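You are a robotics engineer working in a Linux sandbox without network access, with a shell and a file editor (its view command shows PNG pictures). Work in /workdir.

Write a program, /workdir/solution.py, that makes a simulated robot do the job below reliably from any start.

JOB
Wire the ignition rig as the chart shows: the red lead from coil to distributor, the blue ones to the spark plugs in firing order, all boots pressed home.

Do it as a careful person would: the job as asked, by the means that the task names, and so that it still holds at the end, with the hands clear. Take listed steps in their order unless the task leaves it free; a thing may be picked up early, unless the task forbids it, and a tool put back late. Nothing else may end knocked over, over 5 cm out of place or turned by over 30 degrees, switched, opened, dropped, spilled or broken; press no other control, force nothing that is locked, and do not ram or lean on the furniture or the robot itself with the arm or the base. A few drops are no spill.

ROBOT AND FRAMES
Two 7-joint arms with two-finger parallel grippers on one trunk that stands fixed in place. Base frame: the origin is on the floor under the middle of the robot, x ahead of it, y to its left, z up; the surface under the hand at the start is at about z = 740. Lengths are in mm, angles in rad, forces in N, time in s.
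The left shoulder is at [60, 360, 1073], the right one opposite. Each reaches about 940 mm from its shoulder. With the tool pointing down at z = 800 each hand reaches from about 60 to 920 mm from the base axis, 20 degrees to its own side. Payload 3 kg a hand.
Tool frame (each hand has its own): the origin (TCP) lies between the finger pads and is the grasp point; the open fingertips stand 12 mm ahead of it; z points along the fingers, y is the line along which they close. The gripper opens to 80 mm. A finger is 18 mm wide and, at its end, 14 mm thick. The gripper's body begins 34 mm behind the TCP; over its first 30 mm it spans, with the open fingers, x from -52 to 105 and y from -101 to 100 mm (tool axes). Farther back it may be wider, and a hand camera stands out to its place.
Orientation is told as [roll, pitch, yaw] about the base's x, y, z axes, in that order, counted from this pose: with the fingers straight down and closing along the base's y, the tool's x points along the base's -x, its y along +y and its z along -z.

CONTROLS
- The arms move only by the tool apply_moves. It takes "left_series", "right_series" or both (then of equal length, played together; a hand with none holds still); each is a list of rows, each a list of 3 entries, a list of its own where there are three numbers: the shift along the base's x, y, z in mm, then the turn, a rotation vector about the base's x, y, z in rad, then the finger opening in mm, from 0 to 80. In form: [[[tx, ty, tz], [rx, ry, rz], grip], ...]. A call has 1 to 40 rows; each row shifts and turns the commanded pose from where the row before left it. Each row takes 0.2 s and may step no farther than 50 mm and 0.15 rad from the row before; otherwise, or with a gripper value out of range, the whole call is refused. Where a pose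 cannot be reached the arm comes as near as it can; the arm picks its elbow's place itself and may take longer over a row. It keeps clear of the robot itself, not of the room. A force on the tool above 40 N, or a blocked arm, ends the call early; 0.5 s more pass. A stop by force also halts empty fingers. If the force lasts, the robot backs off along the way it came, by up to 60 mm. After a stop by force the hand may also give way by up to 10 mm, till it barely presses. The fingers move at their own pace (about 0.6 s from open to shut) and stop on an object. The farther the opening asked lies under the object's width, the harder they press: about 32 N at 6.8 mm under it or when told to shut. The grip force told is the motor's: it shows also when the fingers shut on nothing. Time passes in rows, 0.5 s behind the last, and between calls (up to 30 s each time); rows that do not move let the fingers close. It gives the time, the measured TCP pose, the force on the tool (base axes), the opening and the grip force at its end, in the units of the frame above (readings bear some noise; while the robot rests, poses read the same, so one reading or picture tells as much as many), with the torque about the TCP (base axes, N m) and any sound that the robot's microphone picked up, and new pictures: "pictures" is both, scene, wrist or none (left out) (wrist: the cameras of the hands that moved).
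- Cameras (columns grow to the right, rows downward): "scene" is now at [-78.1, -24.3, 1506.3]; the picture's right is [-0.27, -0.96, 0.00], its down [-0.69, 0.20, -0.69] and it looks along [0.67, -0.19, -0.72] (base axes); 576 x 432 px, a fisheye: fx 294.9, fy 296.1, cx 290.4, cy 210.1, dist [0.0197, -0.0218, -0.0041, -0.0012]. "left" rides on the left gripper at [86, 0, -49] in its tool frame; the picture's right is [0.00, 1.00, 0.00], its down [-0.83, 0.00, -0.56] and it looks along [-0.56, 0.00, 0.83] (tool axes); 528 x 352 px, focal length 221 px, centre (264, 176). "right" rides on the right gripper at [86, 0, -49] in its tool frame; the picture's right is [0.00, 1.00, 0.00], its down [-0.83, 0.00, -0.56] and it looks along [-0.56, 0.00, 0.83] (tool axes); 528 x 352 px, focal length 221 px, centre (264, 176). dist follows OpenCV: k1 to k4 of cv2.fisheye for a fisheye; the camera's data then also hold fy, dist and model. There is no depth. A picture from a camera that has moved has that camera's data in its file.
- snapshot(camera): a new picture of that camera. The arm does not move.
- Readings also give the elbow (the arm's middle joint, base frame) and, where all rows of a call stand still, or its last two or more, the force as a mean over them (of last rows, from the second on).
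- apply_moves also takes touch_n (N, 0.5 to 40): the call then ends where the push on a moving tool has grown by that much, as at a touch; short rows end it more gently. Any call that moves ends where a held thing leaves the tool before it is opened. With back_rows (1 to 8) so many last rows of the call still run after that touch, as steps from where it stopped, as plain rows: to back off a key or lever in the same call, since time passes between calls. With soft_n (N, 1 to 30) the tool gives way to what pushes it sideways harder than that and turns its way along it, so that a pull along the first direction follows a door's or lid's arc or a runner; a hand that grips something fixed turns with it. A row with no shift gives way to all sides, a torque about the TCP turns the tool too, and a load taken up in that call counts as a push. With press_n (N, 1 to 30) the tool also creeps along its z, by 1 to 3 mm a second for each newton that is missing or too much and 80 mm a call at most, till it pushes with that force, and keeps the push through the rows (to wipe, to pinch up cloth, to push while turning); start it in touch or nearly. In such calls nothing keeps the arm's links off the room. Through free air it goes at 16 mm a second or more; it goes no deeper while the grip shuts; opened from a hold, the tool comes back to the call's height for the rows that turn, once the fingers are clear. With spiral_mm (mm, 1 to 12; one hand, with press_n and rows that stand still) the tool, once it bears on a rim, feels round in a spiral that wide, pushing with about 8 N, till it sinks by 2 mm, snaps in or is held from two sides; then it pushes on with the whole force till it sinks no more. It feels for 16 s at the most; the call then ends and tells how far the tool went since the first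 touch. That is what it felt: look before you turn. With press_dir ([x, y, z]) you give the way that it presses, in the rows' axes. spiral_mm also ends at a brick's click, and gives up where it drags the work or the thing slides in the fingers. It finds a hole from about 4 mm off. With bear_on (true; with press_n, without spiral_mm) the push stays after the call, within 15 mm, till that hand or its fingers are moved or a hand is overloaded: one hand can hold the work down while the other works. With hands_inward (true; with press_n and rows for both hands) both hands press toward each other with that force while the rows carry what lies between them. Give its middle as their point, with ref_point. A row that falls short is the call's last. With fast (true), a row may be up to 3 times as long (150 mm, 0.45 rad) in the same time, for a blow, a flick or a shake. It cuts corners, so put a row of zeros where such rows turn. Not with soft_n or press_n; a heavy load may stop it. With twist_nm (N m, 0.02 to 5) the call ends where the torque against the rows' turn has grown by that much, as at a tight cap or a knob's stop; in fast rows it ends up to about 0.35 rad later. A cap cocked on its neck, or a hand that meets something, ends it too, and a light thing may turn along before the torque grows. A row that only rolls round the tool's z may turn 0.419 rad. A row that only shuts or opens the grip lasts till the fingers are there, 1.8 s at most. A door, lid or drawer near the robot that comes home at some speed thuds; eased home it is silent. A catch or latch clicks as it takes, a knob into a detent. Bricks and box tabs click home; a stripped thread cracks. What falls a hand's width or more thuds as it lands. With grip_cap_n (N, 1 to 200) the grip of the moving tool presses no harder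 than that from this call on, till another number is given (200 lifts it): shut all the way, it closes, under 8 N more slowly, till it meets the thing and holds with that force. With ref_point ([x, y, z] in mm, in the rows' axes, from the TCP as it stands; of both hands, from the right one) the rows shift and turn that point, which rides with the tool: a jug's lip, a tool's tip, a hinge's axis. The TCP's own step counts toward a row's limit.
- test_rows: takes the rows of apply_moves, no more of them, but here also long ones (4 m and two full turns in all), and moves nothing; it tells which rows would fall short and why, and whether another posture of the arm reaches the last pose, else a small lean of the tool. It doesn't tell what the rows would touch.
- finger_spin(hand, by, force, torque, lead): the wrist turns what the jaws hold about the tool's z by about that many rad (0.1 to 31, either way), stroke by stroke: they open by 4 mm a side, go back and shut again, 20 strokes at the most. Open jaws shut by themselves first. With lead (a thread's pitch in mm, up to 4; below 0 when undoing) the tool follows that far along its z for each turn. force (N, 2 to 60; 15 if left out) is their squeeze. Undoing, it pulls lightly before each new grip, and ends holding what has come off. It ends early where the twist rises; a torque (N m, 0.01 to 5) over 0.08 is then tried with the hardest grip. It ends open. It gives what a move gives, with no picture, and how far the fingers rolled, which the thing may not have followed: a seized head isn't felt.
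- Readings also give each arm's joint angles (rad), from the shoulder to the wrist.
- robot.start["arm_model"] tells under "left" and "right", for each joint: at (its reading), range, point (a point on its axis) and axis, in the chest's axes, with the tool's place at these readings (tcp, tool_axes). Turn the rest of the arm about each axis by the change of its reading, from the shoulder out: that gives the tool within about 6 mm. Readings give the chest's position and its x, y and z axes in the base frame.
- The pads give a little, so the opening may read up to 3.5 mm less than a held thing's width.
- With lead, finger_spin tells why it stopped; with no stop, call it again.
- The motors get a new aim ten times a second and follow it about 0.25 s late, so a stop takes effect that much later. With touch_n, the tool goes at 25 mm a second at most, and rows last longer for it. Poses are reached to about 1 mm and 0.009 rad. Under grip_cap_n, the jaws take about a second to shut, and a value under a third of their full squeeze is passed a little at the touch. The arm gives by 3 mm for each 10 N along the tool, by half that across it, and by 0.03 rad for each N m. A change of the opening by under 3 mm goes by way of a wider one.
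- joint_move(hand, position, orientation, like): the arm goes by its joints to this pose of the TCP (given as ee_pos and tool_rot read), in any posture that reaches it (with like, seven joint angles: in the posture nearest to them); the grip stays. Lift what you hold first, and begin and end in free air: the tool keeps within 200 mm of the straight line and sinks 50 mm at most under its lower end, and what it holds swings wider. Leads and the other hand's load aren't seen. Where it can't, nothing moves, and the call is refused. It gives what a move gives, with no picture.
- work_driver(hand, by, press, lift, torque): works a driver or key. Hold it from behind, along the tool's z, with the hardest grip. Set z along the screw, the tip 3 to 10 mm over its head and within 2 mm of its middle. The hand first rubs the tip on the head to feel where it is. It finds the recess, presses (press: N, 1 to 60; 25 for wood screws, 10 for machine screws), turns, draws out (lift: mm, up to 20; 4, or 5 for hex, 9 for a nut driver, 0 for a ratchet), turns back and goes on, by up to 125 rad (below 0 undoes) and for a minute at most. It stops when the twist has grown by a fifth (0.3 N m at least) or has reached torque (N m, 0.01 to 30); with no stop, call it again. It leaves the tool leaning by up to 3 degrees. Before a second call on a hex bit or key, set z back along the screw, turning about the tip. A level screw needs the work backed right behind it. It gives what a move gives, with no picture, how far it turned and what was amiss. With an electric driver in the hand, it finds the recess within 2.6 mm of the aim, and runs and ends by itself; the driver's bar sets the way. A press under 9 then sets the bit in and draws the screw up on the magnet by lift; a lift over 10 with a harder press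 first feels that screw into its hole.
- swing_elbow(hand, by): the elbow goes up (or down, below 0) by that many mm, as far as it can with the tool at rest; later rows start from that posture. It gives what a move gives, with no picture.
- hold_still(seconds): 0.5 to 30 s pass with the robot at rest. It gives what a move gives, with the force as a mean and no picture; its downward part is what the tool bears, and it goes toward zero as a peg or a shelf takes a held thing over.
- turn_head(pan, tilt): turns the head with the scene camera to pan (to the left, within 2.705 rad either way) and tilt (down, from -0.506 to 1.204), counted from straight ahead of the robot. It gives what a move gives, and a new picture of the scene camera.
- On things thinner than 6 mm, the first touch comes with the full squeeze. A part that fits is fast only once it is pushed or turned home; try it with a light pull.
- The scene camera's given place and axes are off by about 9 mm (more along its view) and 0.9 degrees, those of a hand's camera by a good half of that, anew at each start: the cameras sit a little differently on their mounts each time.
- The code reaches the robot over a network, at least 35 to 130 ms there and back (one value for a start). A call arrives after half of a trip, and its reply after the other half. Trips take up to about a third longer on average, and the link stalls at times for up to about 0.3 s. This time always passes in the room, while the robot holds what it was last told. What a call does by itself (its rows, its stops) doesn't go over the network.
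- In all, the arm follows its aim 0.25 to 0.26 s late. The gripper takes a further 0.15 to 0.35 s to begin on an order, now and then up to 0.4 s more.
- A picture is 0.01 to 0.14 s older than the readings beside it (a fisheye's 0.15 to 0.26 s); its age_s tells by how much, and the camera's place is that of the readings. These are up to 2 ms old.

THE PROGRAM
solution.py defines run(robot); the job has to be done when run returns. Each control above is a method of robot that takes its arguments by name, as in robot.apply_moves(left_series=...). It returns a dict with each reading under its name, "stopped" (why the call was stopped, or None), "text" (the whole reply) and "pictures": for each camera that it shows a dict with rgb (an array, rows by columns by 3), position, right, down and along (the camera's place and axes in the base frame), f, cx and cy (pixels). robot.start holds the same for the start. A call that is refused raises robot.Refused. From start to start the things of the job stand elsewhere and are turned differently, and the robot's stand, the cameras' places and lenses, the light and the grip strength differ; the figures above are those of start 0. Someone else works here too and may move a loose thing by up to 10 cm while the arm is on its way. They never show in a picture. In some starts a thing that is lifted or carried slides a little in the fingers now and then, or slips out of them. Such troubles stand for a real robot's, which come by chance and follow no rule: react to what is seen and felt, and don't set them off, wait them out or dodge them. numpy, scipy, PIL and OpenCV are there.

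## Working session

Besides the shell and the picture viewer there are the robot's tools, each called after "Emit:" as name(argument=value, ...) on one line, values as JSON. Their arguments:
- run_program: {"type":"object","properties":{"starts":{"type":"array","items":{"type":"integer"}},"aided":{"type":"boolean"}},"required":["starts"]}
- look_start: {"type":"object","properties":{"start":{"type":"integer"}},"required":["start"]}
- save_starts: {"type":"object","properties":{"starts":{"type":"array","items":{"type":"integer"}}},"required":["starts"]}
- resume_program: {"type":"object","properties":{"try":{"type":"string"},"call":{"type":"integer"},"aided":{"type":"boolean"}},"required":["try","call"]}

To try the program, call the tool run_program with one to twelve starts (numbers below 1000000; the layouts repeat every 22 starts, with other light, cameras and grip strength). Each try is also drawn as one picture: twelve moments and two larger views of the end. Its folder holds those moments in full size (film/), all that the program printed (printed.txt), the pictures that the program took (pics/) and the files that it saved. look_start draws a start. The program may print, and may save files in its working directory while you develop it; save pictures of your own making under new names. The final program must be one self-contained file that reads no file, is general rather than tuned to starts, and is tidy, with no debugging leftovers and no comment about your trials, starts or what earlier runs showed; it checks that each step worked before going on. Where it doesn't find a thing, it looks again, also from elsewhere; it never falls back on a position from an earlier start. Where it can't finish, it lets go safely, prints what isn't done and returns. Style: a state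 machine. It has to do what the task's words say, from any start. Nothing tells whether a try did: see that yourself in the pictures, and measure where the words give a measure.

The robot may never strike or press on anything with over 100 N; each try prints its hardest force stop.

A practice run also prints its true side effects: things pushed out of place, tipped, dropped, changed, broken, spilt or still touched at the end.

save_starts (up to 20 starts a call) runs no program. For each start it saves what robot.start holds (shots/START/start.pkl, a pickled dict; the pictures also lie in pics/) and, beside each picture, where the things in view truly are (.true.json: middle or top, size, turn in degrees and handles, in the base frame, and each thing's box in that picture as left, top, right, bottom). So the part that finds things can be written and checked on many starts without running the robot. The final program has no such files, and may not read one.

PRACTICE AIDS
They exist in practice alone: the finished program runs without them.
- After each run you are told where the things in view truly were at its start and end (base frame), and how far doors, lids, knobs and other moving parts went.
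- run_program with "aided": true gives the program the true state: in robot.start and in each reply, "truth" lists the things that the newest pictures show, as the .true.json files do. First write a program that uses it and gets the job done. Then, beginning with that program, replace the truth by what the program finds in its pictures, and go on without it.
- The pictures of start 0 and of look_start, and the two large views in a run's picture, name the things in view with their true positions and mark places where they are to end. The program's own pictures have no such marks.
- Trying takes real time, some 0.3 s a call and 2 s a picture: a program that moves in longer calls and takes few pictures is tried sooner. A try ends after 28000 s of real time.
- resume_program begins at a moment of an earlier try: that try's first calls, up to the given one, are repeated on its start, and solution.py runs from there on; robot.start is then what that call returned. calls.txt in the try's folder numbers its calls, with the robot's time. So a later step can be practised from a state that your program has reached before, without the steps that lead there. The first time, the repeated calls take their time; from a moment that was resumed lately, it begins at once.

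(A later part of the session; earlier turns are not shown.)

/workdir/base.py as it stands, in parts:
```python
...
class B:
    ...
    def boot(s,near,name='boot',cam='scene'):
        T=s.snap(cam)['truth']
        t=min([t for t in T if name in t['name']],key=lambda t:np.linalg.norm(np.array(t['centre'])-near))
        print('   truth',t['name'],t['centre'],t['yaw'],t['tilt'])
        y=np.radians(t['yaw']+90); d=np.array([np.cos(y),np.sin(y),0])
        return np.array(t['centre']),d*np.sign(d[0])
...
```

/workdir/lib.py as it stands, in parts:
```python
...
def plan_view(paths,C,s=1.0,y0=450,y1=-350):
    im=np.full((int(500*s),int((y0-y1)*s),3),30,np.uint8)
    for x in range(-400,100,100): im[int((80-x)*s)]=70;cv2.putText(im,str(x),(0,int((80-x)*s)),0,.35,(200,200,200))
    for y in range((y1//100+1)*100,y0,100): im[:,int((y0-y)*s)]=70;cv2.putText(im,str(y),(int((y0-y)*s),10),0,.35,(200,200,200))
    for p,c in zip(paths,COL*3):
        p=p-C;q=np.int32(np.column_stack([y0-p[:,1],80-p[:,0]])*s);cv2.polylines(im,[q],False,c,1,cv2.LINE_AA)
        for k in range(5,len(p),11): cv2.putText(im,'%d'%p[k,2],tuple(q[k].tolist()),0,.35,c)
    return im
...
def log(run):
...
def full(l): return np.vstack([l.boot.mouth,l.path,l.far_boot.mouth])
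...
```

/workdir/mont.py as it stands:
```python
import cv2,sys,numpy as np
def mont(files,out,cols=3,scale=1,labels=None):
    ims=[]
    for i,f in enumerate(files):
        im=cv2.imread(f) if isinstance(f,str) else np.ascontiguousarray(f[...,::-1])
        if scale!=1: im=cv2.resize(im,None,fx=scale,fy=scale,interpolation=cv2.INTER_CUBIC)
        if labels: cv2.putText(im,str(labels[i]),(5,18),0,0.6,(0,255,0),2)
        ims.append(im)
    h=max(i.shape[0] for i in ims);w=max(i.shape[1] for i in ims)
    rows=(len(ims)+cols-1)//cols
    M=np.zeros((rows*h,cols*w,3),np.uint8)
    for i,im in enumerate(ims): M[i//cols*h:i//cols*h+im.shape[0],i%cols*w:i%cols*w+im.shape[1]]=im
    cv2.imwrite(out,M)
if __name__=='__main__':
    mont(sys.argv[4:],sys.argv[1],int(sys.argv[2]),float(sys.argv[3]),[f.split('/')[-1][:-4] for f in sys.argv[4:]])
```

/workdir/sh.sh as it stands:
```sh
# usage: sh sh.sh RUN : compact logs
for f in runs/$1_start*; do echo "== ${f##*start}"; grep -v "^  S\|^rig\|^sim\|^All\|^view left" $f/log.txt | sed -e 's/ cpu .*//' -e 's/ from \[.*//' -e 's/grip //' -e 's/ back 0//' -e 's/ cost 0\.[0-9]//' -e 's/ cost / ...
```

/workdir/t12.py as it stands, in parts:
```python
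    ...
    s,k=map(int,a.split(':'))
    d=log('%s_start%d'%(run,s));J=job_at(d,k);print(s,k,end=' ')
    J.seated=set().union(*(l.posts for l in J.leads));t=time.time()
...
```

Emit:
run_program(starts=[46,47,48,49,53,54,56,57,59,60,61,64], aided=true)

```text
start 46: the program ran to its end; ended at 1088 s after 740 calls; force stops 0; side effects: none; picture: runs/024_start46/film.png
truly, at the start (base frame, mm): blue ignition lead middle [332.0, 336.0, 744.0]; black tower boot middle [419.0, 231.0, 749.0], turned -127.0 degrees; orange plug boot middle [453.0, 288.0, 748.0], turned -127.0 degrees; blue ignition lead middle [391.0, 133.0, 744.0]; black tower boot middle [524.0, 101.0, 749.0], turned -90.0 degrees; orange plug boot middle [517.0, 167.0, 748.0], turned -90.0 degrees; blue ignition lead middle [327.0, 11.0, 744.0]; black tower boot middle [459.0, -22.0, 749.0], turned -90.0 degrees; orange plug boot middle [453.0, 44.0, 748.0], turned -90.0 degrees; blue ignition lead middle [386.0, -114.0, 744.0]; black tower boot middle [518.0, -149.0, 749.0], turned -91.0 degrees; orange plug boot middle [513.0, -83.0, 748.0], turned -91.0 degrees; red ignition lead middle [446.0, -316.0, 744.0]; black tower boot middle [580.0, -308.0, 749.0], turned -72.0 degrees; black tower boot middle [560.0, -245.0, 749.0], turned -72.0 degrees; wiring chart middle [800.0, 78.0, 873.0], turned -87.0 degrees
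truly, at the end (base frame, mm): blue ignition lead middle [507.0, -13.0, 866.0]; black tower boot middle [629.0, -83.0, 860.0], turned 169.0 degrees; orange plug boot middle [560.0, 77.0, 785.0], turned -90.0 degrees; blue ignition lead middle [493.0, 42.0, 860.0]; black tower boot middle [584.0, -82.0, 860.0], turned 173.0 degrees; orange plug boot middle [560.0, 169.0, 785.0], turned -90.0 degrees; blue ignition lead middle [539.0, 35.0, 854.0]; black tower boot middle [629.0, -37.0, 861.0], turned 10.0 degrees; orange plug boot middle [560.0, 123.0, 785.0], turned -90.0 degrees; blue ignition lead middle [494.0, 60.0, 846.0]; black tower boot middle [584.0, -37.0, 860.0], turned -5.0 degrees; orange plug boot middle [560.0, 214.0, 785.0], turned -88.0 degrees; red ignition lead middle [498.0, -95.0, 856.0]; black tower boot middle [606.0, -60.0, 860.0], turned -180.0 degrees; black tower boot middle [567.0, -180.0, 785.0], turned -90.0 degrees
All five leads are wired and pressed home.
sim 1088 real 869 cpu 89 setbacks 0 errands 12

start 47: the program ran to its end; ended at 1333 s after 882 calls; force stops 0; side effects: none; picture: runs/024_start47/film.png
truly, at the start (base frame, mm): blue ignition lead middle [358.0, 255.0, 744.0]; black tower boot middle [494.0, 255.0, 749.0], turned -76.0 degrees; orange plug boot middle [472.0, 318.0, 748.0], turned -76.0 degrees; blue ignition lead middle [457.0, 203.0, 744.0]; black tower boot middle [585.0, 194.0, 749.0], turned -92.0 degrees; orange plug boot middle [581.0, 260.0, 748.0], turned -91.0 degrees; blue ignition lead middle [458.0, 94.0, 744.0]; black tower boot middle [590.0, 60.0, 749.0], turned -91.0 degrees; orange plug boot middle [585.0, 126.0, 748.0], turned -91.0 degrees; blue ignition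 lead middle [493.0, -54.0, 744.0]; black tower boot middle [628.0, -75.0, 749.0], turned -85.0 degrees; orange plug boot middle [615.0, -10.0, 748.0], turned -85.0 degrees; red ignition lead middle [421.0, -226.0, 744.0]; black tower boot middle [550.0, -189.0, 749.0], turned -60.0 degrees; black tower boot middle [516.0, -132.0, 749.0], turned -60.0 degrees; wiring chart middle [868.0, 186.0, 873.0], turned -92.0 degrees
truly, at the end (base frame, mm): blue ignition lead middle [608.0, 38.0, 867.0]; black tower boot middle [729.0, -32.0, 860.0], turned 169.0 degrees; orange plug boot middle [660.0, 127.0, 785.0], turned -90.0 degrees; blue ignition lead middle [591.0, 85.0, 857.0]; black tower boot middle [684.0, -32.0, 860.0], turned 175.0 degrees; orange plug boot middle [660.0, 219.0, 785.0], turned -90.0 degrees; blue ignition lead middle [633.0, 88.0, 855.0]; black tower boot middle [729.0, 13.0, 861.0], turned 21.0 degrees; orange plug boot middle [660.0, 173.0, 785.0], turned -90.0 degrees; blue ignition lead middle [594.0, 112.0, 850.0]; black tower boot middle [684.0, 13.0, 860.0], turned -2.0 degrees; orange plug boot middle [660.0, 264.0, 785.0], turned -88.0 degrees; red ignition lead middle [599.0, -39.0, 857.0]; black tower boot middle [707.0, -10.0, 860.0], turned 178.0 degrees; black tower boot middle [667.0, -130.0, 785.0], turned -90.0 degrees
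All five leads are wired and pressed home.
sim 1333 real 1033 cpu 103 setbacks 0 errands 15

start 48: the program ran to its end; ended at 1287 s after 862 calls; force stops 0; side effects: none; picture: runs/024_start48/film.png
truly, at the start (base frame, mm): blue ignition lead middle [660.0, 331.0, 744.0]; black tower boot middle [758.0, 236.0, 749.0], turned -121.0 degrees; orange plug boot middle [786.0, 296.0, 748.0], turned -121.0 degrees; blue ignition lead middle [450.0, 117.0, 744.0]; black tower boot middle [563.0, 40.0, 749.0], turned -111.0 degrees; orange plug boot middle [580.0, 104.0, 748.0], turned -111.0 degrees; blue ignition lead middle [522.0, -42.0, 744.0]; black tower boot middle [659.0, -52.0, 749.0], turned -81.0 degrees; orange plug boot middle [641.0, 12.0, 748.0], turned -81.0 degrees; blue ignition lead middle [505.0, -174.0, 744.0]; black tower boot middle [640.0, -196.0, 749.0], turned -86.0 degrees; orange plug boot middle [628.0, -131.0, 748.0], turned -86.0 degrees; red ignition lead middle [541.0, -375.0, 744.0]; black tower boot middle [673.0, -350.0, 749.0], turned -65.0 degrees; black tower boot middle [645.0, -290.0, 749.0], turned -65.0 degrees
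truly, at the end (base frame, mm): blue ignition lead middle [685.0, -12.0, 854.0]; black tower boot middle [779.0, -87.0, 861.0], turned 17.0 degrees; orange plug boot middle [710.0, 73.0, 785.0], turned -90.0 degrees; blue ignition lead middle [642.0, -8.0, 859.0]; black tower boot middle [734.0, -132.0, 860.0], turned 176.0 degrees; orange plug boot middle [710.0, 119.0, 785.0], turned -90.0 degrees; blue ignition lead middle [657.0, -63.0, 866.0]; black tower boot middle [779.0, -132.0, 860.0], turned 169.0 degrees; orange plug boot middle [710.0, 27.0, 785.0], turned -89.0 degrees; blue ignition lead middle [642.0, 11.0, 845.0]; black tower boot middle [734.0, -87.0, 860.0], turned -2.0 degrees; orange plug boot middle [710.0, 164.0, 785.0], turned -87.0 degrees; red ignition lead middle [648.0, -145.0, 855.0]; black tower boot middle [756.0, -110.0, 860.0], turned 177.0 degrees; black tower boot middle [717.0, -230.0, 785.0], turned -91.0 degrees
All five leads are wired and pressed home.
sim 1287 real 997 cpu 98 setbacks 0 errands 14

start 49: the program ran to its end; ended at 1250 s after 879 calls; force stops 0; side effects: none; picture: runs/024_start49/film.png
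truly, at the start (base frame, mm): blue ignition lead middle [504.0, 182.0, 746.0]; black tower boot middle [636.0, 169.0, 749.0], turned -83.0 degrees; orange plug boot middle [630.0, 204.0, 748.0], turned -93.0 degrees; blue ignition lead middle [531.0, 120.0, 747.0]; black tower boot middle [607.0, 8.0, 749.0], turned -134.0 degrees; orange plug boot middle [629.0, 40.0, 749.0], turned -142.0 degrees; blue ignition lead middle [438.0, -88.0, 744.0]; black tower boot middle [571.0, -122.0, 749.0], turned -91.0 degrees; orange plug boot middle [565.0, -56.0, 748.0], turned -91.0 degrees; blue ignition lead middle [451.0, -245.0, 744.0]; black tower boot middle [588.0, -251.0, 749.0], turned -79.0 degrees; orange plug boot middle [568.0, -188.0, 748.0], turned -79.0 degrees; red ignition lead middle [501.0, -395.0, 744.0]; black tower boot middle [631.0, -362.0, 749.0], turned -62.0 degrees; black tower boot middle [600.0, -304.0, 749.0], turned -62.0 degrees
truly, at the end (base frame, mm): blue ignition lead middle [608.0, -114.0, 864.0]; black tower boot middle [729.0, -182.0, 860.0], turned 161.0 degrees; orange plug boot middle [660.0, -23.0, 785.0], turned -90.0 degrees; blue ignition lead middle [604.0, -83.0, 865.0]; black tower boot middle [729.0, -137.0, 860.0], turned 4.0 degrees; orange plug boot middle [660.0, 23.0, 785.0], turned -89.0 degrees; blue ignition lead middle [591.0, -57.0, 865.0]; black tower boot middle [684.0, -182.0, 860.0], turned -179.0 degrees; orange plug boot middle [660.0, 69.0, 785.0], turned -89.0 degrees; blue ignition lead middle [588.0, -17.0, 864.0]; black tower boot middle [684.0, -137.0, 860.0], turned -10.0 degrees; orange plug boot middle [660.0, 115.0, 785.0], turned -89.0 degrees; red ignition lead middle [598.0, -195.0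, 857.0]; black tower boot middle [706.0, -160.0, 860.0], turned -180.0 degrees; black tower boot middle [667.0, -280.0, 785.0], turned -91.0 degrees
All five leads are wired and pressed home.
sim 1250 real 1014 cpu 107 setbacks 0 errands 14

start 53: the program ran to its end; ended at 2061 s after 1384 calls; force stops 0; side effects: none; picture: runs/024_start53/film.png
truly, at the start (base frame, mm): blue ignition lead middle [453.0, 279.0, 744.0]; black tower boot middle [573.0, 214.0, 749.0], turned -105.0 degrees; orange plug boot middle [583.0, 279.0, 748.0], turned -105.0 degrees; blue ignition lead middle [417.0, 107.0, 746.0]; black tower boot middle [553.0, 103.0, 749.0], turned -80.0 degrees; orange plug boot middle [534.0, 162.0, 748.0], turned -78.0 degrees; blue ignition lead middle [400.0, 65.0, 751.0]; black tower boot middle [445.0, -54.0, 750.0], turned 12.0 degrees; orange plug boot middle [476.0, -33.0, 749.0], turned 45.0 degrees; blue ignition lead middle [427.0, -123.0, 744.0]; black tower boot middle [559.0, -158.0, 749.0], turned -91.0 degrees; orange plug boot middle [553.0, -92.0, 748.0], turned -91.0 degrees; red ignition lead middle [481.0, -284.0, 744.0]; black tower boot middle [614.0, -284.0, 749.0], turned -76.0 degrees; black tower boot middle [598.0, -220.0, 749.0], turned -76.0 degrees; wiring chart middle [862.0, 128.0, 873.0], turned -88.0 degrees
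truly, at the end (base frame, mm): blue ignition lead middle [556.0, -16.0, 863.0]; black tower boot middle [679.0, -82.0, 860.0], turned 174.0 degrees; orange plug boot middle [610.0, 77.0, 785.0], turned -89.0 degrees; blue ignition lead middle [543.0, 42.0, 864.0]; black tower boot middle [635.0, -82.0, 860.0], turned 178.0 degrees; orange plug boot middle [610.0, 169.0, 785.0], turned -89.0 degrees; blue ignition lead middle [534.0, 78.0, 850.0]; black tower boot middle [634.0, -37.0, 860.0], turned 18.0 degrees; orange plug boot middle [610.0, 214.0, 785.0], turned -88.0 degrees; blue ignition lead middle [600.0, 11.0, 848.0]; black tower boot middle [680.0, -37.0, 860.0], turned 0.0 degrees; orange plug boot middle [610.0, 123.0, 785.0], turned -89.0 degrees; red ignition lead middle [548.0, -99.0, 856.0]; black tower boot middle [656.0, -60.0, 860.0], turned 178.0 degrees; black tower boot middle [617.0, -180.0, 785.0], turned -91.0 degrees
All five leads are wired and pressed home.
sim 2061 real 1617 cpu 175 setbacks 4 errands 24

start 54: the program ran to its end; ended at 2023 s after 1429 calls; force stops 0; side effects: none; picture: runs/024_start54/film.png
truly, at the start (base frame, mm): blue ignition lead middle [396.0, 222.0, 744.0]; black tower boot middle [528.0, 184.0, 749.0], turned -92.0 degrees; orange plug boot middle [523.0, 251.0, 748.0], turned -92.0 degrees; blue ignition lead middle [335.0, 59.0, 744.0]; black tower boot middle [471.0, 70.0, 749.0], turned -72.0 degrees; orange plug boot middle [444.0, 130.0, 748.0], turned -72.0 degrees; blue ignition lead middle [342.0, -40.0, 744.0]; black tower boot middle [474.0, -75.0, 749.0], turned -92.0 degrees; orange plug boot middle [469.0, -9.0, 748.0], turned -92.0 degrees; blue ignition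 lead middle [394.0, -139.0, 744.0]; black tower boot middle [517.0, -185.0, 749.0], turned -96.0 degrees; orange plug boot middle [525.0, -138.0, 748.0], turned -101.0 degrees; red ignition lead middle [382.0, -306.0, 746.0]; black tower boot middle [501.0, -333.0, 750.0], turned 67.0 degrees; black tower boot middle [511.0, -306.0, 749.0], turned 98.0 degrees; wiring chart middle [782.0, 8.0, 873.0], turned -88.0 degrees
truly, at the end (base frame, mm): blue ignition lead middle [508.0, -63.0, 862.0]; black tower boot middle [629.0, -132.0, 860.0], turned 160.0 degrees; orange plug boot middle [560.0, 27.0, 785.0], turned -90.0 degrees; blue ignition lead middle [493.0, -9.0, 861.0]; black tower boot middle [584.0, -132.0, 860.0], turned 175.0 degrees; orange plug boot middle [560.0, 119.0, 785.0], turned -90.0 degrees; blue ignition lead middle [495.0, 10.0, 845.0]; black tower boot middle [584.0, -87.0, 861.0], turned -6.0 degrees; orange plug boot middle [560.0, 164.0, 785.0], turned -88.0 degrees; blue ignition lead middle [544.0, -19.0, 852.0]; black tower boot middle [630.0, -87.0, 861.0], turned 6.0 degrees; orange plug boot middle [560.0, 73.0, 785.0], turned -90.0 degrees; red ignition lead middle [499.0, -143.0, 861.0]; black tower boot middle [566.0, -229.0, 785.0], turned 88.0 degrees; black tower boot middle [606.0, -110.0, 860.0], turned 2.0 degrees
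All five leads are wired and pressed home.
sim 2023 real 1488 cpu 184 setbacks 1 errands 26

start 56: the program ran to its end; ended at 1261 s after 872 calls; force stops 0; side effects: none; picture: runs/024_start56/film.png
truly, at the start (base frame, mm): blue ignition lead middle [559.0, 183.0, 744.0]; black tower boot middle [691.0, 223.0, 749.0], turned -61.0 degrees; orange plug boot middle [650.0, 275.0, 748.0], turned -60.0 degrees; blue ignition lead middle [466.0, 135.0, 747.0]; black tower boot middle [563.0, 35.0, 749.0], turned -123.0 degrees; orange plug boot middle [589.0, 100.0, 750.0], turned -121.0 degrees; blue ignition lead middle [523.0, 30.0, 746.0]; black tower boot middle [654.0, -16.0, 749.0], turned -91.0 degrees; orange plug boot middle [648.0, 50.0, 748.0], turned -93.0 degrees; blue ignition lead middle [489.0, -131.0, 744.0]; black tower boot middle [624.0, -156.0, 749.0], turned -87.0 degrees; orange plug boot middle [613.0, -90.0, 748.0], turned -87.0 degrees; red ignition lead middle [521.0, -317.0, 744.0]; black tower boot middle [655.0, -315.0, 749.0], turned -75.0 degrees; black tower boot middle [637.0, -252.0, 749.0], turned -75.0 degrees
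truly, at the end (base frame, mm): blue ignition lead middle [608.0, -63.0, 865.0]; black tower boot middle [729.0, -132.0, 860.0], turned 166.0 degrees; orange plug boot middle [660.0, 27.0, 785.0], turned -90.0 degrees; blue ignition lead middle [592.0, -8.0, 862.0]; black tower boot middle [684.0, -132.0, 860.0], turned 177.0 degrees; orange plug boot middle [660.0, 119.0, 785.0], turned -89.0 degrees; blue ignition lead middle [636.0, -10.0, 856.0]; black tower boot middle [729.0, -87.0, 861.0], turned 15.0 degrees; orange plug boot middle [660.0, 73.0, 785.0], turned -90.0 degrees; blue ignition lead middle [593.0, 12.0, 849.0]; black tower boot middle [684.0, -87.0, 861.0], turned -2.0 degrees; orange plug boot middle [660.0, 164.0, 785.0], turned -88.0 degrees; red ignition lead middle [599.0, -149.0, 858.0]; black tower boot middle [706.0, -110.0, 860.0], turned 175.0 degrees; black tower boot middle [667.0, -230.0, 785.0], turned -90.0 degrees
All five leads are wired and pressed home.
sim 1261 real 965 cpu 95 setbacks 0 errands 14

start 57: the program ran to its end; ended at 2282 s after 1554 calls; force stops 0; side effects: none; picture: runs/024_start57/film.png
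truly, at the start (base frame, mm): blue ignition lead middle [348.0, 134.0, 744.0]; black tower boot middle [482.0, 162.0, 749.0], turned -64.0 degrees; orange plug boot middle [447.0, 219.0, 748.0], turned -64.0 degrees; blue ignition lead middle [325.0, 3.0, 744.0]; orange plug boot middle [406.0, 105.0, 748.0], turned -53.0 degrees; blue ignition lead middle [405.0, 41.0, 752.0]; black tower boot middle [517.0, -11.0, 749.0], turned -115.0 degrees; orange plug boot middle [539.0, 51.0, 748.0], turned -113.0 degrees; blue ignition lead middle [360.0, -159.0, 744.0]; black tower boot middle [496.0, -165.0, 749.0], turned -79.0 degrees; orange plug boot middle [477.0, -102.0, 748.0], turned -79.0 degrees; red ignition lead middle [347.0, -319.0, 744.0]; black tower boot middle [480.0, -312.0, 749.0], turned -73.0 degrees; black tower boot middle [461.0, -249.0, 749.0], turned -73.0 degrees; wiring chart middle [809.0, 6.0, 873.0], turned -94.0 degrees; car battery middle [810.0, -500.0, 835.0], turned -96.0 degrees
truly, at the end (base frame, mm): blue ignition lead middle [384.0, 100.0, 757.0]; black tower boot middle [349.0, -70.0, 752.0], turned -180.0 degrees; orange plug boot middle [560.0, 119.0, 785.0], turned -90.0 degrees; blue ignition lead middle [506.0, -63.0, 866.0]; black tower boot middle [629.0, -132.0, 860.0], turned 175.0 degrees; orange plug boot middle [560.0, 27.0, 785.0], turned -90.0 degrees; blue ignition lead middle [561.0, -33.0, 866.0]; black tower boot middle [630.0, -87.0, 860.0], turned 13.0 degrees; orange plug boot middle [560.0, 73.0, 785.0], turned -90.0 degrees; blue ignition lead middle [488.0, 27.0, 851.0]; black tower boot middle [584.0, -87.0, 860.0], turned -6.0 degrees; orange plug boot middle [560.0, 165.0, 785.0], turned -89.0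 degrees; red ignition lead middle [498.0, -145.0, 857.0]; black tower boot middle [606.0, -110.0, 860.0], turned 176.0 degrees; black tower boot middle [567.0, -230.0, 785.0], turned -91.0 degrees
Not done: plug 2 to the near right tower
sim 2282 real 1675 cpu 240 setbacks 4 errands 26

start 59: the program ran to its end; ended at 1251 s after 821 calls; force stops 0; side effects: none; picture: runs/024_start59/film.png
truly, at the start (base frame, mm): blue ignition lead middle [342.0, 255.0, 744.0]; black tower boot middle [476.0, 226.0, 749.0], turned -89.0 degrees; orange plug boot middle [467.0, 292.0, 748.0], turned -89.0 degrees; blue ignition lead middle [304.0, 8.0, 744.0]; black tower boot middle [436.0, 28.0, 749.0], turned -67.0 degrees; orange plug boot middle [415.0, 77.0, 748.0], turned -72.0 degrees; blue ignition lead middle [403.0, 105.0, 747.0]; black tower boot middle [528.0, 58.0, 749.0], turned -100.0 degrees; orange plug boot middle [532.0, 124.0, 748.0], turned -100.0 degrees; blue ignition lead middle [348.0, -60.0, 748.0]; black tower boot middle [455.0, -145.0, 749.0], turned -116.0 degrees; orange plug boot middle [471.0, -90.0, 748.0], turned -120.0 degrees; red ignition lead middle [395.0, -166.0, 744.0]; black tower boot middle [490.0, -248.0, 749.0], turned -128.0 degrees; black tower boot middle [530.0, -196.0, 749.0], turned -128.0 degrees; car battery middle [810.0, -450.0, 835.0], turned -96.0 degrees
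truly, at the end (base frame, mm): blue ignition lead middle [536.0, 36.0, 852.0]; black tower boot middle [629.0, -37.0, 861.0], turned 14.0 degrees; orange plug boot middle [560.0, 123.0, 785.0], turned -90.0 degrees; blue ignition lead middle [493.0, 41.0, 857.0]; black tower boot middle [584.0, -82.0, 860.0], turned 170.0 degrees; orange plug boot middle [560.0, 169.0, 785.0], turned -90.0 degrees; blue ignition lead middle [505.0, -14.0, 857.0]; black tower boot middle [629.0, -82.0, 860.0], turned 158.0 degrees; orange plug boot middle [560.0, 77.0, 785.0], turned -90.0 degrees; blue ignition lead middle [494.0, 59.0, 843.0]; black tower boot middle [584.0, -37.0, 860.0], turned -4.0 degrees; orange plug boot middle [560.0, 214.0, 785.0], turned -88.0 degrees; red ignition lead middle [502.0, -112.0, 869.0]; black tower boot middle [607.0, -60.0, 860.0], turned -177.0 degrees; black tower boot middle [567.0, -180.0, 785.0], turned -91.0 degrees
All five leads are wired and pressed home.
sim 1251 real 1021 cpu 104 setbacks 1 errands 14

start 60: the program ran to its end; ended at 1257 s after 833 calls; force stops 0; side effects: none; picture: runs/024_start60/film.png
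truly, at the start (base frame, mm): blue ignition lead middle [434.0, 208.0, 744.0]; black tower boot middle [567.0, 242.0, 749.0], turned -62.0 degrees; orange plug boot middle [530.0, 297.0, 748.0], turned -62.0 degrees; blue ignition lead middle [280.0, -43.0, 744.0]; black tower boot middle [417.0, -41.0, 749.0], turned -76.0 degrees; orange plug boot middle [394.0, 21.0, 748.0], turned -76.0 degrees; blue ignition lead middle [396.0, -35.0, 746.0]; black tower boot middle [527.0, -63.0, 749.0], turned -92.0 degrees; orange plug boot middle [523.0, 3.0, 748.0], turned -92.0 degrees; blue ignition lead middle [279.0, -174.0, 746.0]; black tower boot middle [407.0, -166.0, 757.0], turned 83.0 degrees; orange plug boot middle [399.0, -147.0, 749.0], turned 113.0 degrees; red ignition lead middle [316.0, -281.0, 744.0]; black tower boot middle [450.0, -305.0, 749.0], turned -89.0 degrees; black tower boot middle [440.0, -260.0, 749.0], turned -97.0 degrees; wiring chart middle [815.0, 6.0, 873.0], turned -88.0 degrees
truly, at the end (base frame, mm): blue ignition lead middle [536.0, -13.0, 854.0]; black tower boot middle [629.0, -87.0, 861.0], turned 11.0 degrees; orange plug boot middle [560.0, 73.0, 785.0], turned -90.0 degrees; blue ignition lead middle [493.0, -8.0, 861.0]; black tower boot middle [584.0, -132.0, 860.0], turned 174.0 degrees; orange plug boot middle [560.0, 119.0, 785.0], turned -90.0 degrees; blue ignition lead middle [507.0, -66.0, 865.0]; black tower boot middle [629.0, -132.0, 860.0], turned 170.0 degrees; orange plug boot middle [560.0, 27.0, 785.0], turned -90.0 degrees; blue ignition lead middle [493.0, 11.0, 847.0]; black tower boot middle [584.0, -87.0, 861.0], turned -5.0 degrees; orange plug boot middle [560.0, 164.0, 785.0], turned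 -88.0 degrees; red ignition lead middle [499.0, -148.0, 862.0]; black tower boot middle [607.0, -110.0, 860.0], turned 176.0 degrees; black tower boot middle [567.0, -230.0, 785.0], turned -90.0 degrees
All five leads are wired and pressed home.
sim 1257 real 1019 cpu 113 setbacks 0 errands 14

start 61: the program ran to its end; ended at 1511 s after 984 calls; force stops 1, the hardest at 40 N; side effects: none; picture: runs/024_start61/film.png
truly, at the start (base frame, mm): blue ignition lead middle [425.0, 229.0, 744.0]; black tower boot middle [551.0, 177.0, 749.0], turned -98.0 degrees; orange plug boot middle [554.0, 244.0, 748.0], turned -99.0 degrees; blue ignition lead middle [464.0, 58.0, 744.0]; black tower boot middle [599.0, 42.0, 749.0], turned -83.0 degrees; orange plug boot middle [585.0, 106.0, 748.0], turned -83.0 degrees; blue ignition lead middle [431.0, -44.0, 744.0]; black tower boot middle [562.0, -83.0, 749.0], turned -93.0 degrees; orange plug boot middle [559.0, -16.0, 748.0], turned -93.0 degrees; blue ignition lead middle [581.0, -211.0, 745.0]; black tower boot middle [595.0, -77.0, 750.0], turned 161.0 degrees; orange plug boot middle [637.0, -96.0, 749.0], turned 169.0 degrees; red ignition lead middle [635.0, -391.0, 744.0]; black tower boot middle [693.0, -277.0, 749.0], turned -13.0 degrees; black tower boot middle [660.0, -261.0, 749.0], turned -24.0 degrees
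truly, at the end (base frame, mm): blue ignition lead middle [607.0, -63.0, 865.0]; black tower boot middle [729.0, -132.0, 860.0], turned 172.0 degrees; orange plug boot middle [660.0, 27.0, 785.0], turned -90.0 degrees; blue ignition lead middle [637.0, -13.0, 855.0]; black tower boot middle [729.0, -87.0, 861.0], turned 9.0 degrees; orange plug boot middle [660.0, 73.0, 785.0], turned -90.0 degrees; blue ignition lead middle [594.0, 11.0, 847.0]; black tower boot middle [684.0, -87.0, 860.0], turned -4.0 degrees; orange plug boot middle [660.0, 165.0, 785.0], turned -88.0 degrees; blue ignition lead middle [593.0, -8.0, 861.0]; black tower boot middle [685.0, -132.0, 860.0], turned 177.0 degrees; orange plug boot middle [660.0, 119.0, 785.0], turned -90.0 degrees; red ignition lead middle [596.0, -145.0, 857.0]; black tower boot middle [706.0, -110.0, 860.0], turned -175.0 degrees; black tower boot middle [667.0, -229.0, 785.0], turned -91.0 degrees
All five leads are wired and pressed home.
sim 1511 real 1112 cpu 120 setbacks 0 errands 16

start 64: the program ran to its end; ended at 1508 s after 1028 calls; force stops 0; side effects: none; picture: runs/024_start64/film.png
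truly, at the start (base frame, mm): blue ignition lead middle [498.0, 368.0, 744.0]; black tower boot middle [611.0, 291.0, 749.0], turned -111.0 degrees; orange plug boot middle [628.0, 355.0, 748.0], turned -111.0 degrees; blue ignition lead middle [425.0, 111.0, 744.0]; black tower boot middle [561.0, 121.0, 749.0], turned -72.0 degrees; orange plug boot middle [534.0, 181.0, 748.0], turned -72.0 degrees; blue ignition lead middle [433.0, -20.0, 744.0]; black tower boot middle [567.0, 10.0, 749.0], turned -64.0 degrees; orange plug boot middle [532.0, 66.0, 748.0], turned -64.0 degrees; blue ignition lead middle [417.0, -128.0, 747.0]; black tower boot middle [550.0, -121.0, 750.0], turned -75.0 degrees; orange plug boot middle [537.0, -85.0, 748.0], turned -84.0 degrees; red ignition lead middle [408.0, -179.0, 746.0]; black tower boot middle [505.0, -265.0, 749.0], turned -118.0 degrees; black tower boot middle [528.0, -233.0, 749.0], turned -127.0 degrees; ear defenders middle [850.0, 480.0, 781.0], turned -65.0 degrees
truly, at the end (base frame, mm): blue ignition lead middle [591.0, 32.0, 852.0]; black tower boot middle [679.0, -37.0, 861.0], turned -5.0 degrees; orange plug boot middle [610.0, 123.0, 785.0], turned -90.0 degrees; blue ignition lead middle [558.0, -14.0, 863.0]; black tower boot middle [679.0, -82.0, 860.0], turned 160.0 degrees; orange plug boot middle [610.0, 77.0, 785.0], turned -90.0 degrees; blue ignition lead middle [545.0, 60.0, 845.0]; black tower boot middle [634.0, -37.0, 860.0], turned -5.0 degrees; orange plug boot middle [610.0, 214.0, 785.0], turned -88.0 degrees; blue ignition lead middle [542.0, 42.0, 860.0]; black tower boot middle [634.0, -82.0, 860.0], turned 178.0 degrees; orange plug boot middle [610.0, 169.0, 785.0], turned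 -90.0 degrees; red ignition lead middle [548.0, -100.0, 859.0]; black tower boot middle [656.0, -60.0, 860.0], turned 178.0 degrees; black tower boot middle [617.0, -180.0, 785.0], turned -91.0 degrees
All five leads are wired and pressed home.
sim 1508 real 1157 cpu 129 setbacks 2 errands 18
```

```bash
cd /workdir; sh sh.sh 024
```

```text
== 46
E1 aside left -0.20;E2 aside c1.7;E3 coil R;E4 centre;E5 plug 2;E6 plug 4 left 0.05 c1.5;E7 plug 3;E8 plug 1 left 0.05 c1.5;E9 near left; #539 refused [1.38, 0.09, -0.98, 2.51, -2.0, -0.36, -1.42] [1.71, -0.25, -1.15, 2.65, -0.96, 0.27, -1.99] [429. 59. 959.];E10 far left c2.2;E11 far right c4.4;E12 near right c1.2;
== 47
E1 aside left -0.20;E2 aside c1.3;E3 aside c2.3;E4 coil R;E5 centre;E6 plug 2;E7 plug 4;E8 plug 3;E9 plug 1;E10 near left c6.1; #591 apply_moves in row 4 (left hand): the force on the tool changed by as much;E11 far left c9.2; #645 apply_moves in row 4 (left hand): the force on the tool changed by as much;E12 draw by cable right 0.05 back 82 c2.4;E13 far right;E14 draw by cable right 0.05 back 106 c2.4;E15 near right c3.4;
== 48
E1 aside ;E2 aside c1.1;E3 aside c2.0;E4 coil R;E5 centre;E6 plug 2;E7 plug 4;E8 plug 3;E9 plug 1;E10 near left; #626 spiral ['the left tool went since the first touch: [0.1, -0.2, -3.4]', 'stopped in row 5 (left hand): it sank and bears again, or is held from two sides;E11 draw by cable right 0.05 back 166 c3.4; #677 force right [-1.5, -1.8, 7.4] [-272, 189, 25];E12 far left c3.9;E13 far right c9.3;E14 near right c13.8;
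== 49
E1 aside ;E2 aside c1.4;E3 coil R;E4 centre;E5 plug 2;E6 aside left -0.05 back 103 c4.6;E7 aside left 0.05 back 67 c4.7;E8 plug 4;E9 plug 3;E10 plug 1;E11 near left;E12 far left c3.4;E13 far right c11.0;E14 near right c9.3;
== 53
E1 aside left -0.20;E2 aside left -0.20 c1.7;E3 uncross -1 c2.0;E4 uncross +1 c5.3;E5 aside c6.3;E6 turn over by 1.4 left -0.20 c6.6;E7 coil R;E8 centre;E9 plug 2;E10 plug 4;E11 plug 3;E12 turn over by 1.4 ;E13 plug 1 left -0.20 c2.8;E14 draw by cable right 0.05 back 106 c2.4;E15 near left c10.4; #875 apply_moves in row 4 (left hand): the force on the tool changed by as much; carried w 17.9 true-held [ 0.5 -0.3 -0.1] tilt 34 vs 0; #889 spiral ['the left tool went since the first touch: [0.0, -6.9, -31.2]', 'stopped in row 5 (left hand): it sank and bears again, or is held from two sides; #892 spiral ['the left tool went since the first touch: [-0.4, -3.0, -13.8]', 'stopped in row 5 (left hand): it sank and bears again, or is held from two sides; #895 spiral ['the left tool went since the first touch: [-0.2, -5.5, -12.5]', 'stopped in row 5 (left hand): it sank and bears again, or is held from two sides;seat: the boot does not go home on the near left; #902 refused [-0.96, 0.41, 1.49, 2.56, -0.56, 0.37, -3.07] [-0.77, 0.55, 1.04, 2.49, -1.82, -0.15, -2.44] [429. 68. 907.]; #925 force left [-0.8, -1.0, 5.5] [-210, 66, 64]; #926 force left [-2.2, -1.1, 6.2] [-210, 66, 64]; #927 force left [-1.0, -0.8, 5.1] [-210, 66, 64]; #935 joint_move heard=thud stopped=None;E16 near left c4.0; #971 apply_moves in row 3 (left hand): the force on the tool changed by as much;grasp: a finger has come down on something;E17 near left c7.4; #1006 apply_moves in row 4 (left hand): the force on the tool changed by as much;grasp: a finger has come down on something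;E18 draw by cable right 0.05 back 46 c2.2; #1045 apply_moves in row 4 (right hand): the force on the tool changed by as muc;carry: the lead does not come up freely;E19 near left c7.5; #1086 apply_moves in row 4 (left hand): the force on the tool changed by as much; gripped w 17.6 true-held [-0.8 0.7 0.9] tilt 99 vs 90; carried w 17.6 true-held [-0.4 -0.3 1.8] tilt 21 vs 0;E20 draw by cable right 0.05 back 202 c3.7; #1144 force right [4.2, -0.8, -2.9] [-271, 191, 176];E21 draw right 0.05 c1.8;E22 far left c11.2;E23 far right c13.4;E24 near right c12.4;
== 54
E1 aside left -0.20;E2 aside left -0.20 c1.8;E3 aside c2.3;E4 uncross -1 right 0.05 back 34 c4.9; #239 apply_moves in row 4 (right hand): the force on the tool changed by as muc;grasp: a finger has come down on something;E5 uncross +1 right -0.05 back 46 c5.1;E6 uncross +1 right 0.05 back 46 c3.2;E7 uncross -1 right 0.05 back 34 c4.9;E8 uncross +1 right 0.05 back 34 c2.9;E9 uncross -1 right 0.05 back 34 c4.9;E10 uncross +1 right 0.05 back 34 c3.5;E11 uncross -1 right 0.05 back 34 c4.9;E12 uncross +1 right 0.05 back 34 c4.9;E13 uncross -1 right 0.05 back 34 c4.9;E14 uncross +1 right 0.05 back 34 c4.2;E15 uncross -1 right 0.05 back 34 c4.9;E16 coil R; gripped w 17.9 true-held [ 0.6 -0.2 -0.7] tilt 99 vs 90; carried w 17.9 true-held [-0. 0.1 -1. ] tilt 99 vs 90;E17 draw by cable left -0.05 back 34 c1.5;E18 centre;E19 plug 2;E20 plug 4;E21 plug 3;E22 plug 1 left 0.05 c1.5;E23 near left;E24 far left; gripped w 17.8 true-held [ 0.6 -0.4 -0.9] tilt 82 vs 73; #1296 spiral ['the left tool went since the first touch: [1.5, 0.1, -9.7]', 'stopped in row 5 (left hand): it sank and bears again, or is held from two sides;E25 far right;E26 near right c3.3;
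== 56
E1 aside left -0.20;E2 aside c2.7;E3 aside c7.0;E4 aside left 0.05 back 67 c4.7;E5 coil R;E6 centre;E7 plug 2;E8 plug 4;E9 plug 3;E10 plug 1;E11 near left;E12 far left c1.3;E13 far right c1.9;E14 near right c5.9;
== 57
E1 aside left -0.20;E2 aside c2.9;E3 aside c1.5; gripped w 16.3 true-held [-0. 0.5 -0.8] tilt 97 vs 87;E4 aside c1.4; gripped w 16.4 true-held [ 0.9 0.1 -0.2] tilt 97 vs 86;E5 aside c1.5; gripped w 16.3 true-held [-0.7 0.5 -0.1] tilt 97 vs 84; #294 joint_move (left hand): the held thing left the tool;carry: stopped (left hand): the held thing left the tool;E6 aside c1.5; gripped w 16.2 true-held [-0.5 -0.1 -0.2] tilt 97 vs 85;E7 aside c1.5;E8 coil R;E9 centre; #496 joint_move (right hand): the held thing left the tool;carry: stopped (right hand): the held thing left the tool;E10 centre;E11 aside c1.5; gripped w 16.6 true-held [ 0.3 0.3 -0.1] tilt 96 vs 86;E12 aside c1.6;E13 aside c1.5; gripped w 16.6 true-held [-0.1 -0.1 0.4] tilt 96 vs 87; #703 joint_move (left hand): the held thing left the tool;carry: stopped (left hand): the held thing left the tool;E14 aside c1.5; gripped w 16.2 true-held [-0.4 -0.1 0.5] tilt 98 vs 83;E15 aside c1.6;E16 plug 2;E17 plug 4; #921 joint_move heard=thud stopped=None;E18 plug 3; gripped w 16.4 true-held [-0.1 0.4 -0.5] tilt 96 vs 86;E19 plug 1 left 0.05 c1.5;E20 draw by cable right 0.05 back 58 c2.2;E21 near left;E22 draw by cable right 0.05 back 46 c2.8;E23 far left c5.4;E24 far right c7.1;E25 draw by cable right 0.05 back 34 c4.3;E26 near right c7.8; carried w 18.0 true-held [ 0.8 -0.5 0.7] tilt 17 vs 0; #1512 spiral ['the right tool went since the first touch: [-0.1, 1.9, -11.8]', 'stopped in row 5 (right hand): it sank and bears again, or is held from two sides; #1515 spiral ['the right tool went since the first touch: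 [0.1, -1.4, -4.1]', 'stopped in row 5 (right hand): it sank and bears again, or is held from two sides; #1518 spiral ['the right tool went since the first touch: [-0.5, 4.5, -13.4]', 'stopped in row 5 (right hand): it sank and bears again, or is held from two sides;seat: the boot does not go home on the near right;Not done: plug 2 to the near right tower;
== 59
E1 aside left -0.20;E2 aside left -0.20 c1.9; #135 apply_moves in row 4 (left hand): the force on the tool changed by as much;carry: the lead does not come up freely;E3 aside c1.4;E4 aside left -0.20 c5.4;E5 coil R;E6 centre;E7 plug 2;E8 plug 4;E9 plug 3;E10 plug 1 left 0.05 c1.5;E11 near left c3.8; #623 apply_moves in row 4 (left hand): the force on the tool changed by as much; #638 spiral ['the left tool went since the first touch: [0.0, 0.1, -3.7]', 'stopped in row 5 (left hand): it sank and bears again, or is held from two sides;E12 far left c8.7;E13 far right c2.6;E14 near right c10.7;
== 60
E1 uncross -1 left 0.05 back 106 c3.9;E2 aside left -0.20;E3 aside c1.9;E4 coil R;E5 centre;E6 plug 2;E7 plug 4;E8 plug 3;E9 turn over by 1.4 left -0.20 c1.1;E10 plug 1 left -0.20 c2.8;E11 near left;E12 far left;E13 far right c7.2;E14 near right c9.4;
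== 61
E1 aside ;E2 aside c1.4;E3 aside c2.4;E4 aside left 0.05 back 58 c10.6;E5 turn over by 1.4 left -0.20 c7.0;E6 coil R c6.7; #368 apply_moves in row 4 (right hand): the force on the tool changed by as muc; carried w 17.5 true-held [-0. 0.3 -0.1] tilt 103 vs 90;E7 centre;E8 plug 2;E9 plug 4;E10 plug 3;E11 plug 1;E12 near left;E13 far left;E14 far right c11.3;E15 draw by cable right 0.05 back 94 c3.5;E16 near right c5.5;
== 64
E1 aside left -0.20;E2 aside left -0.20 c1.8;E3 aside c2.2;E4 aside right -0.20 c1.4;E5 uncross -1 left -0.05 back 34 c7.6; #296 apply_moves in row 4 (left hand): the force on the tool changed by as much;grasp: a finger has come down on something;E6 uncross +1 left 0.05 back 43 c9.6; #334 apply_moves in row 4 (left hand): the force on the tool changed by as much;E7 coil R; carried w 17.7 true-held [-1.4 0.2 5.1] tilt 94 vs 90;E8 centre;E9 plug 2;E10 plug 4;E11 plug 3;E12 plug 1;E13 near left;E14 far left c4.8;E15 far right c1.2;E16 near right c3.7; #897 joint_move heard=thud stopped=None; #898 joint_move (right hand): the held thing left the tool;carry: stopped (right hand): the held thing left the tool;E17 draw by cable right 0.05 back 94 c2.3;E18 near right c1.2;
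```

```bash
cd /workdir && export OMP_NUM_THREADS=1 && cat > pv.py <<'EOF'
from lib import *
run=sys.argv[1];ims=[];D={}
y0,y1=(int(v) for v in sys.argv[2].split(','))
for a in sys.argv[3:]:
    s,k=map(int,a.split(':'))
    if s not in D: D={s:log('%s_start%d'%(run,s))}
    d=D[s];im=plan_view([full(l) for l in sorted(d['L'][k],key=lambda l:(l.colour=='blue',l.boot.post or 'z'))],d['C'],.8,y0,y1)[:-40];cv2.putText(im,a,(im.shape[1]-70,345),0,.6,(255,255,255));ims.append(im)
mont(ims,'v/a.png',max(1500//ims[0].shape[1],1))
EOF
python3 pv.py 024 380,-220 48:9 48:10 48:12 48:13 53:13 53:14 53:15 53:19 53:21 57:19 57:21 57:24
for f in runs/02[34]_start*; do grep -B1 -m1 "seat near left\|draw.* right" $f/log.txt | head -1 | sed -e 's/.*cpu [0-9]*//' -e 's/ b plug//g' | tr '|' '\n' | sort | tr '\n' ' '; echo ${f##*start}; done
```

```text
 1--202,103,13@-61R   2--251,46,10@-85R   3--248,-4,17@-76R   4--251,-45,10@-84R 0
 1--225,92,10@-66R   2--258,46,9@-88R   3--259,3,17@-89R   4--270,-55,9@-91R 1
 1--214,93,11@-64R   2--262,44,9@-87R   3--264,3,17@-89R   4--272,-46,9@-91R 10
 1--221,92,11@-65R   2--264,46,10@-89R   3--263,-4,18@-87R   4--270,-44,9@-89R 11
13
 1--211,90,10@-64R   2--266,45,9@-89R   3--261,3,16@-85R  4--273,-47,9@-89R  14
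 1--240,87,11@-68R  2--261,40,9@-88R   3--259,-4,18@-88R   4--265,-49,9@-85R  18
 1--216,89,11@-65R   2--261,46,9@-82R  3--249,10,22@-76R   4--265,-46,9@-86R  19
 1--217,92,10@-66R   2--262,45,10@-87R  3--264,0,16@-91R   4--271,-48,9@-90R  21
 1--215,91,11@-64R   2--259,44,9@-84R   3--259,-1,17@-83R   4--263,-44,9@-86R 6
 1--208,98,11@-61R   2--263,44,9@-87R   3--242,2,9@-83R  4--272,-53,9@-90R  7
 1--227,91,11@-67R  2--255,44,9@-85R   3--256,-10,16@-76R   4--260,-46,9@-90R  8
 1--216,94,10@-65R   2--266,47,9@-88R  3--262,5,16@-85R   4--274,-46,9@-89R  46
 1--216,95,12@-64R   2--234,29,9@-93R   3--243,-6,9@-83R  4--264,-45,9@-89R  47
 1--208,97,10@-64R   2--253,53,9@-85R   3--209,14,9@-68R  4--272,-45,9@-90R  48
 1--227,88,11@-68R  2--263,44,9@-87R   3--256,-14,15@-82R   4--271,-49,9@-89R  49
 1--239,210,9@-70R  2--261,47,9@-88R   3--263,-5,16@-84R   4--270,-48,9@-90R  53
 1--216,94,11@-63R   2--264,47,9@-88R  3--259,5,17@-86R   4--271,-46,9@-90R  54
 1--210,96,11@-63R   2--264,44,9@-88R   3--227,15,9@-68R  4--271,-47,9@-88R  56
 1--212,88,10@-66R   2-?-380,79,-5@-118R  3--199,-14,9@-86R   4--274,-48,9@-92R  57
 1--215,95,11@-64R   2--260,41,10@-85R   3--211,4,10@-70R  4--262,-45,10@-88R  59
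 1--216,92,10@-64R   2--257,45,9@-84R   3--257,3,17@-84R   4--261,-50,9@-88R 60
 1--218,89,10@-63R   2--251,48,9@-83R   3--250,1,17@-77R   4--252,-45,9@-85R 61
 1--216,91,11@-64R   2--264,43,9@-92R   3--261,4,17@-85R   4--272,-48,9@-89R 64
```

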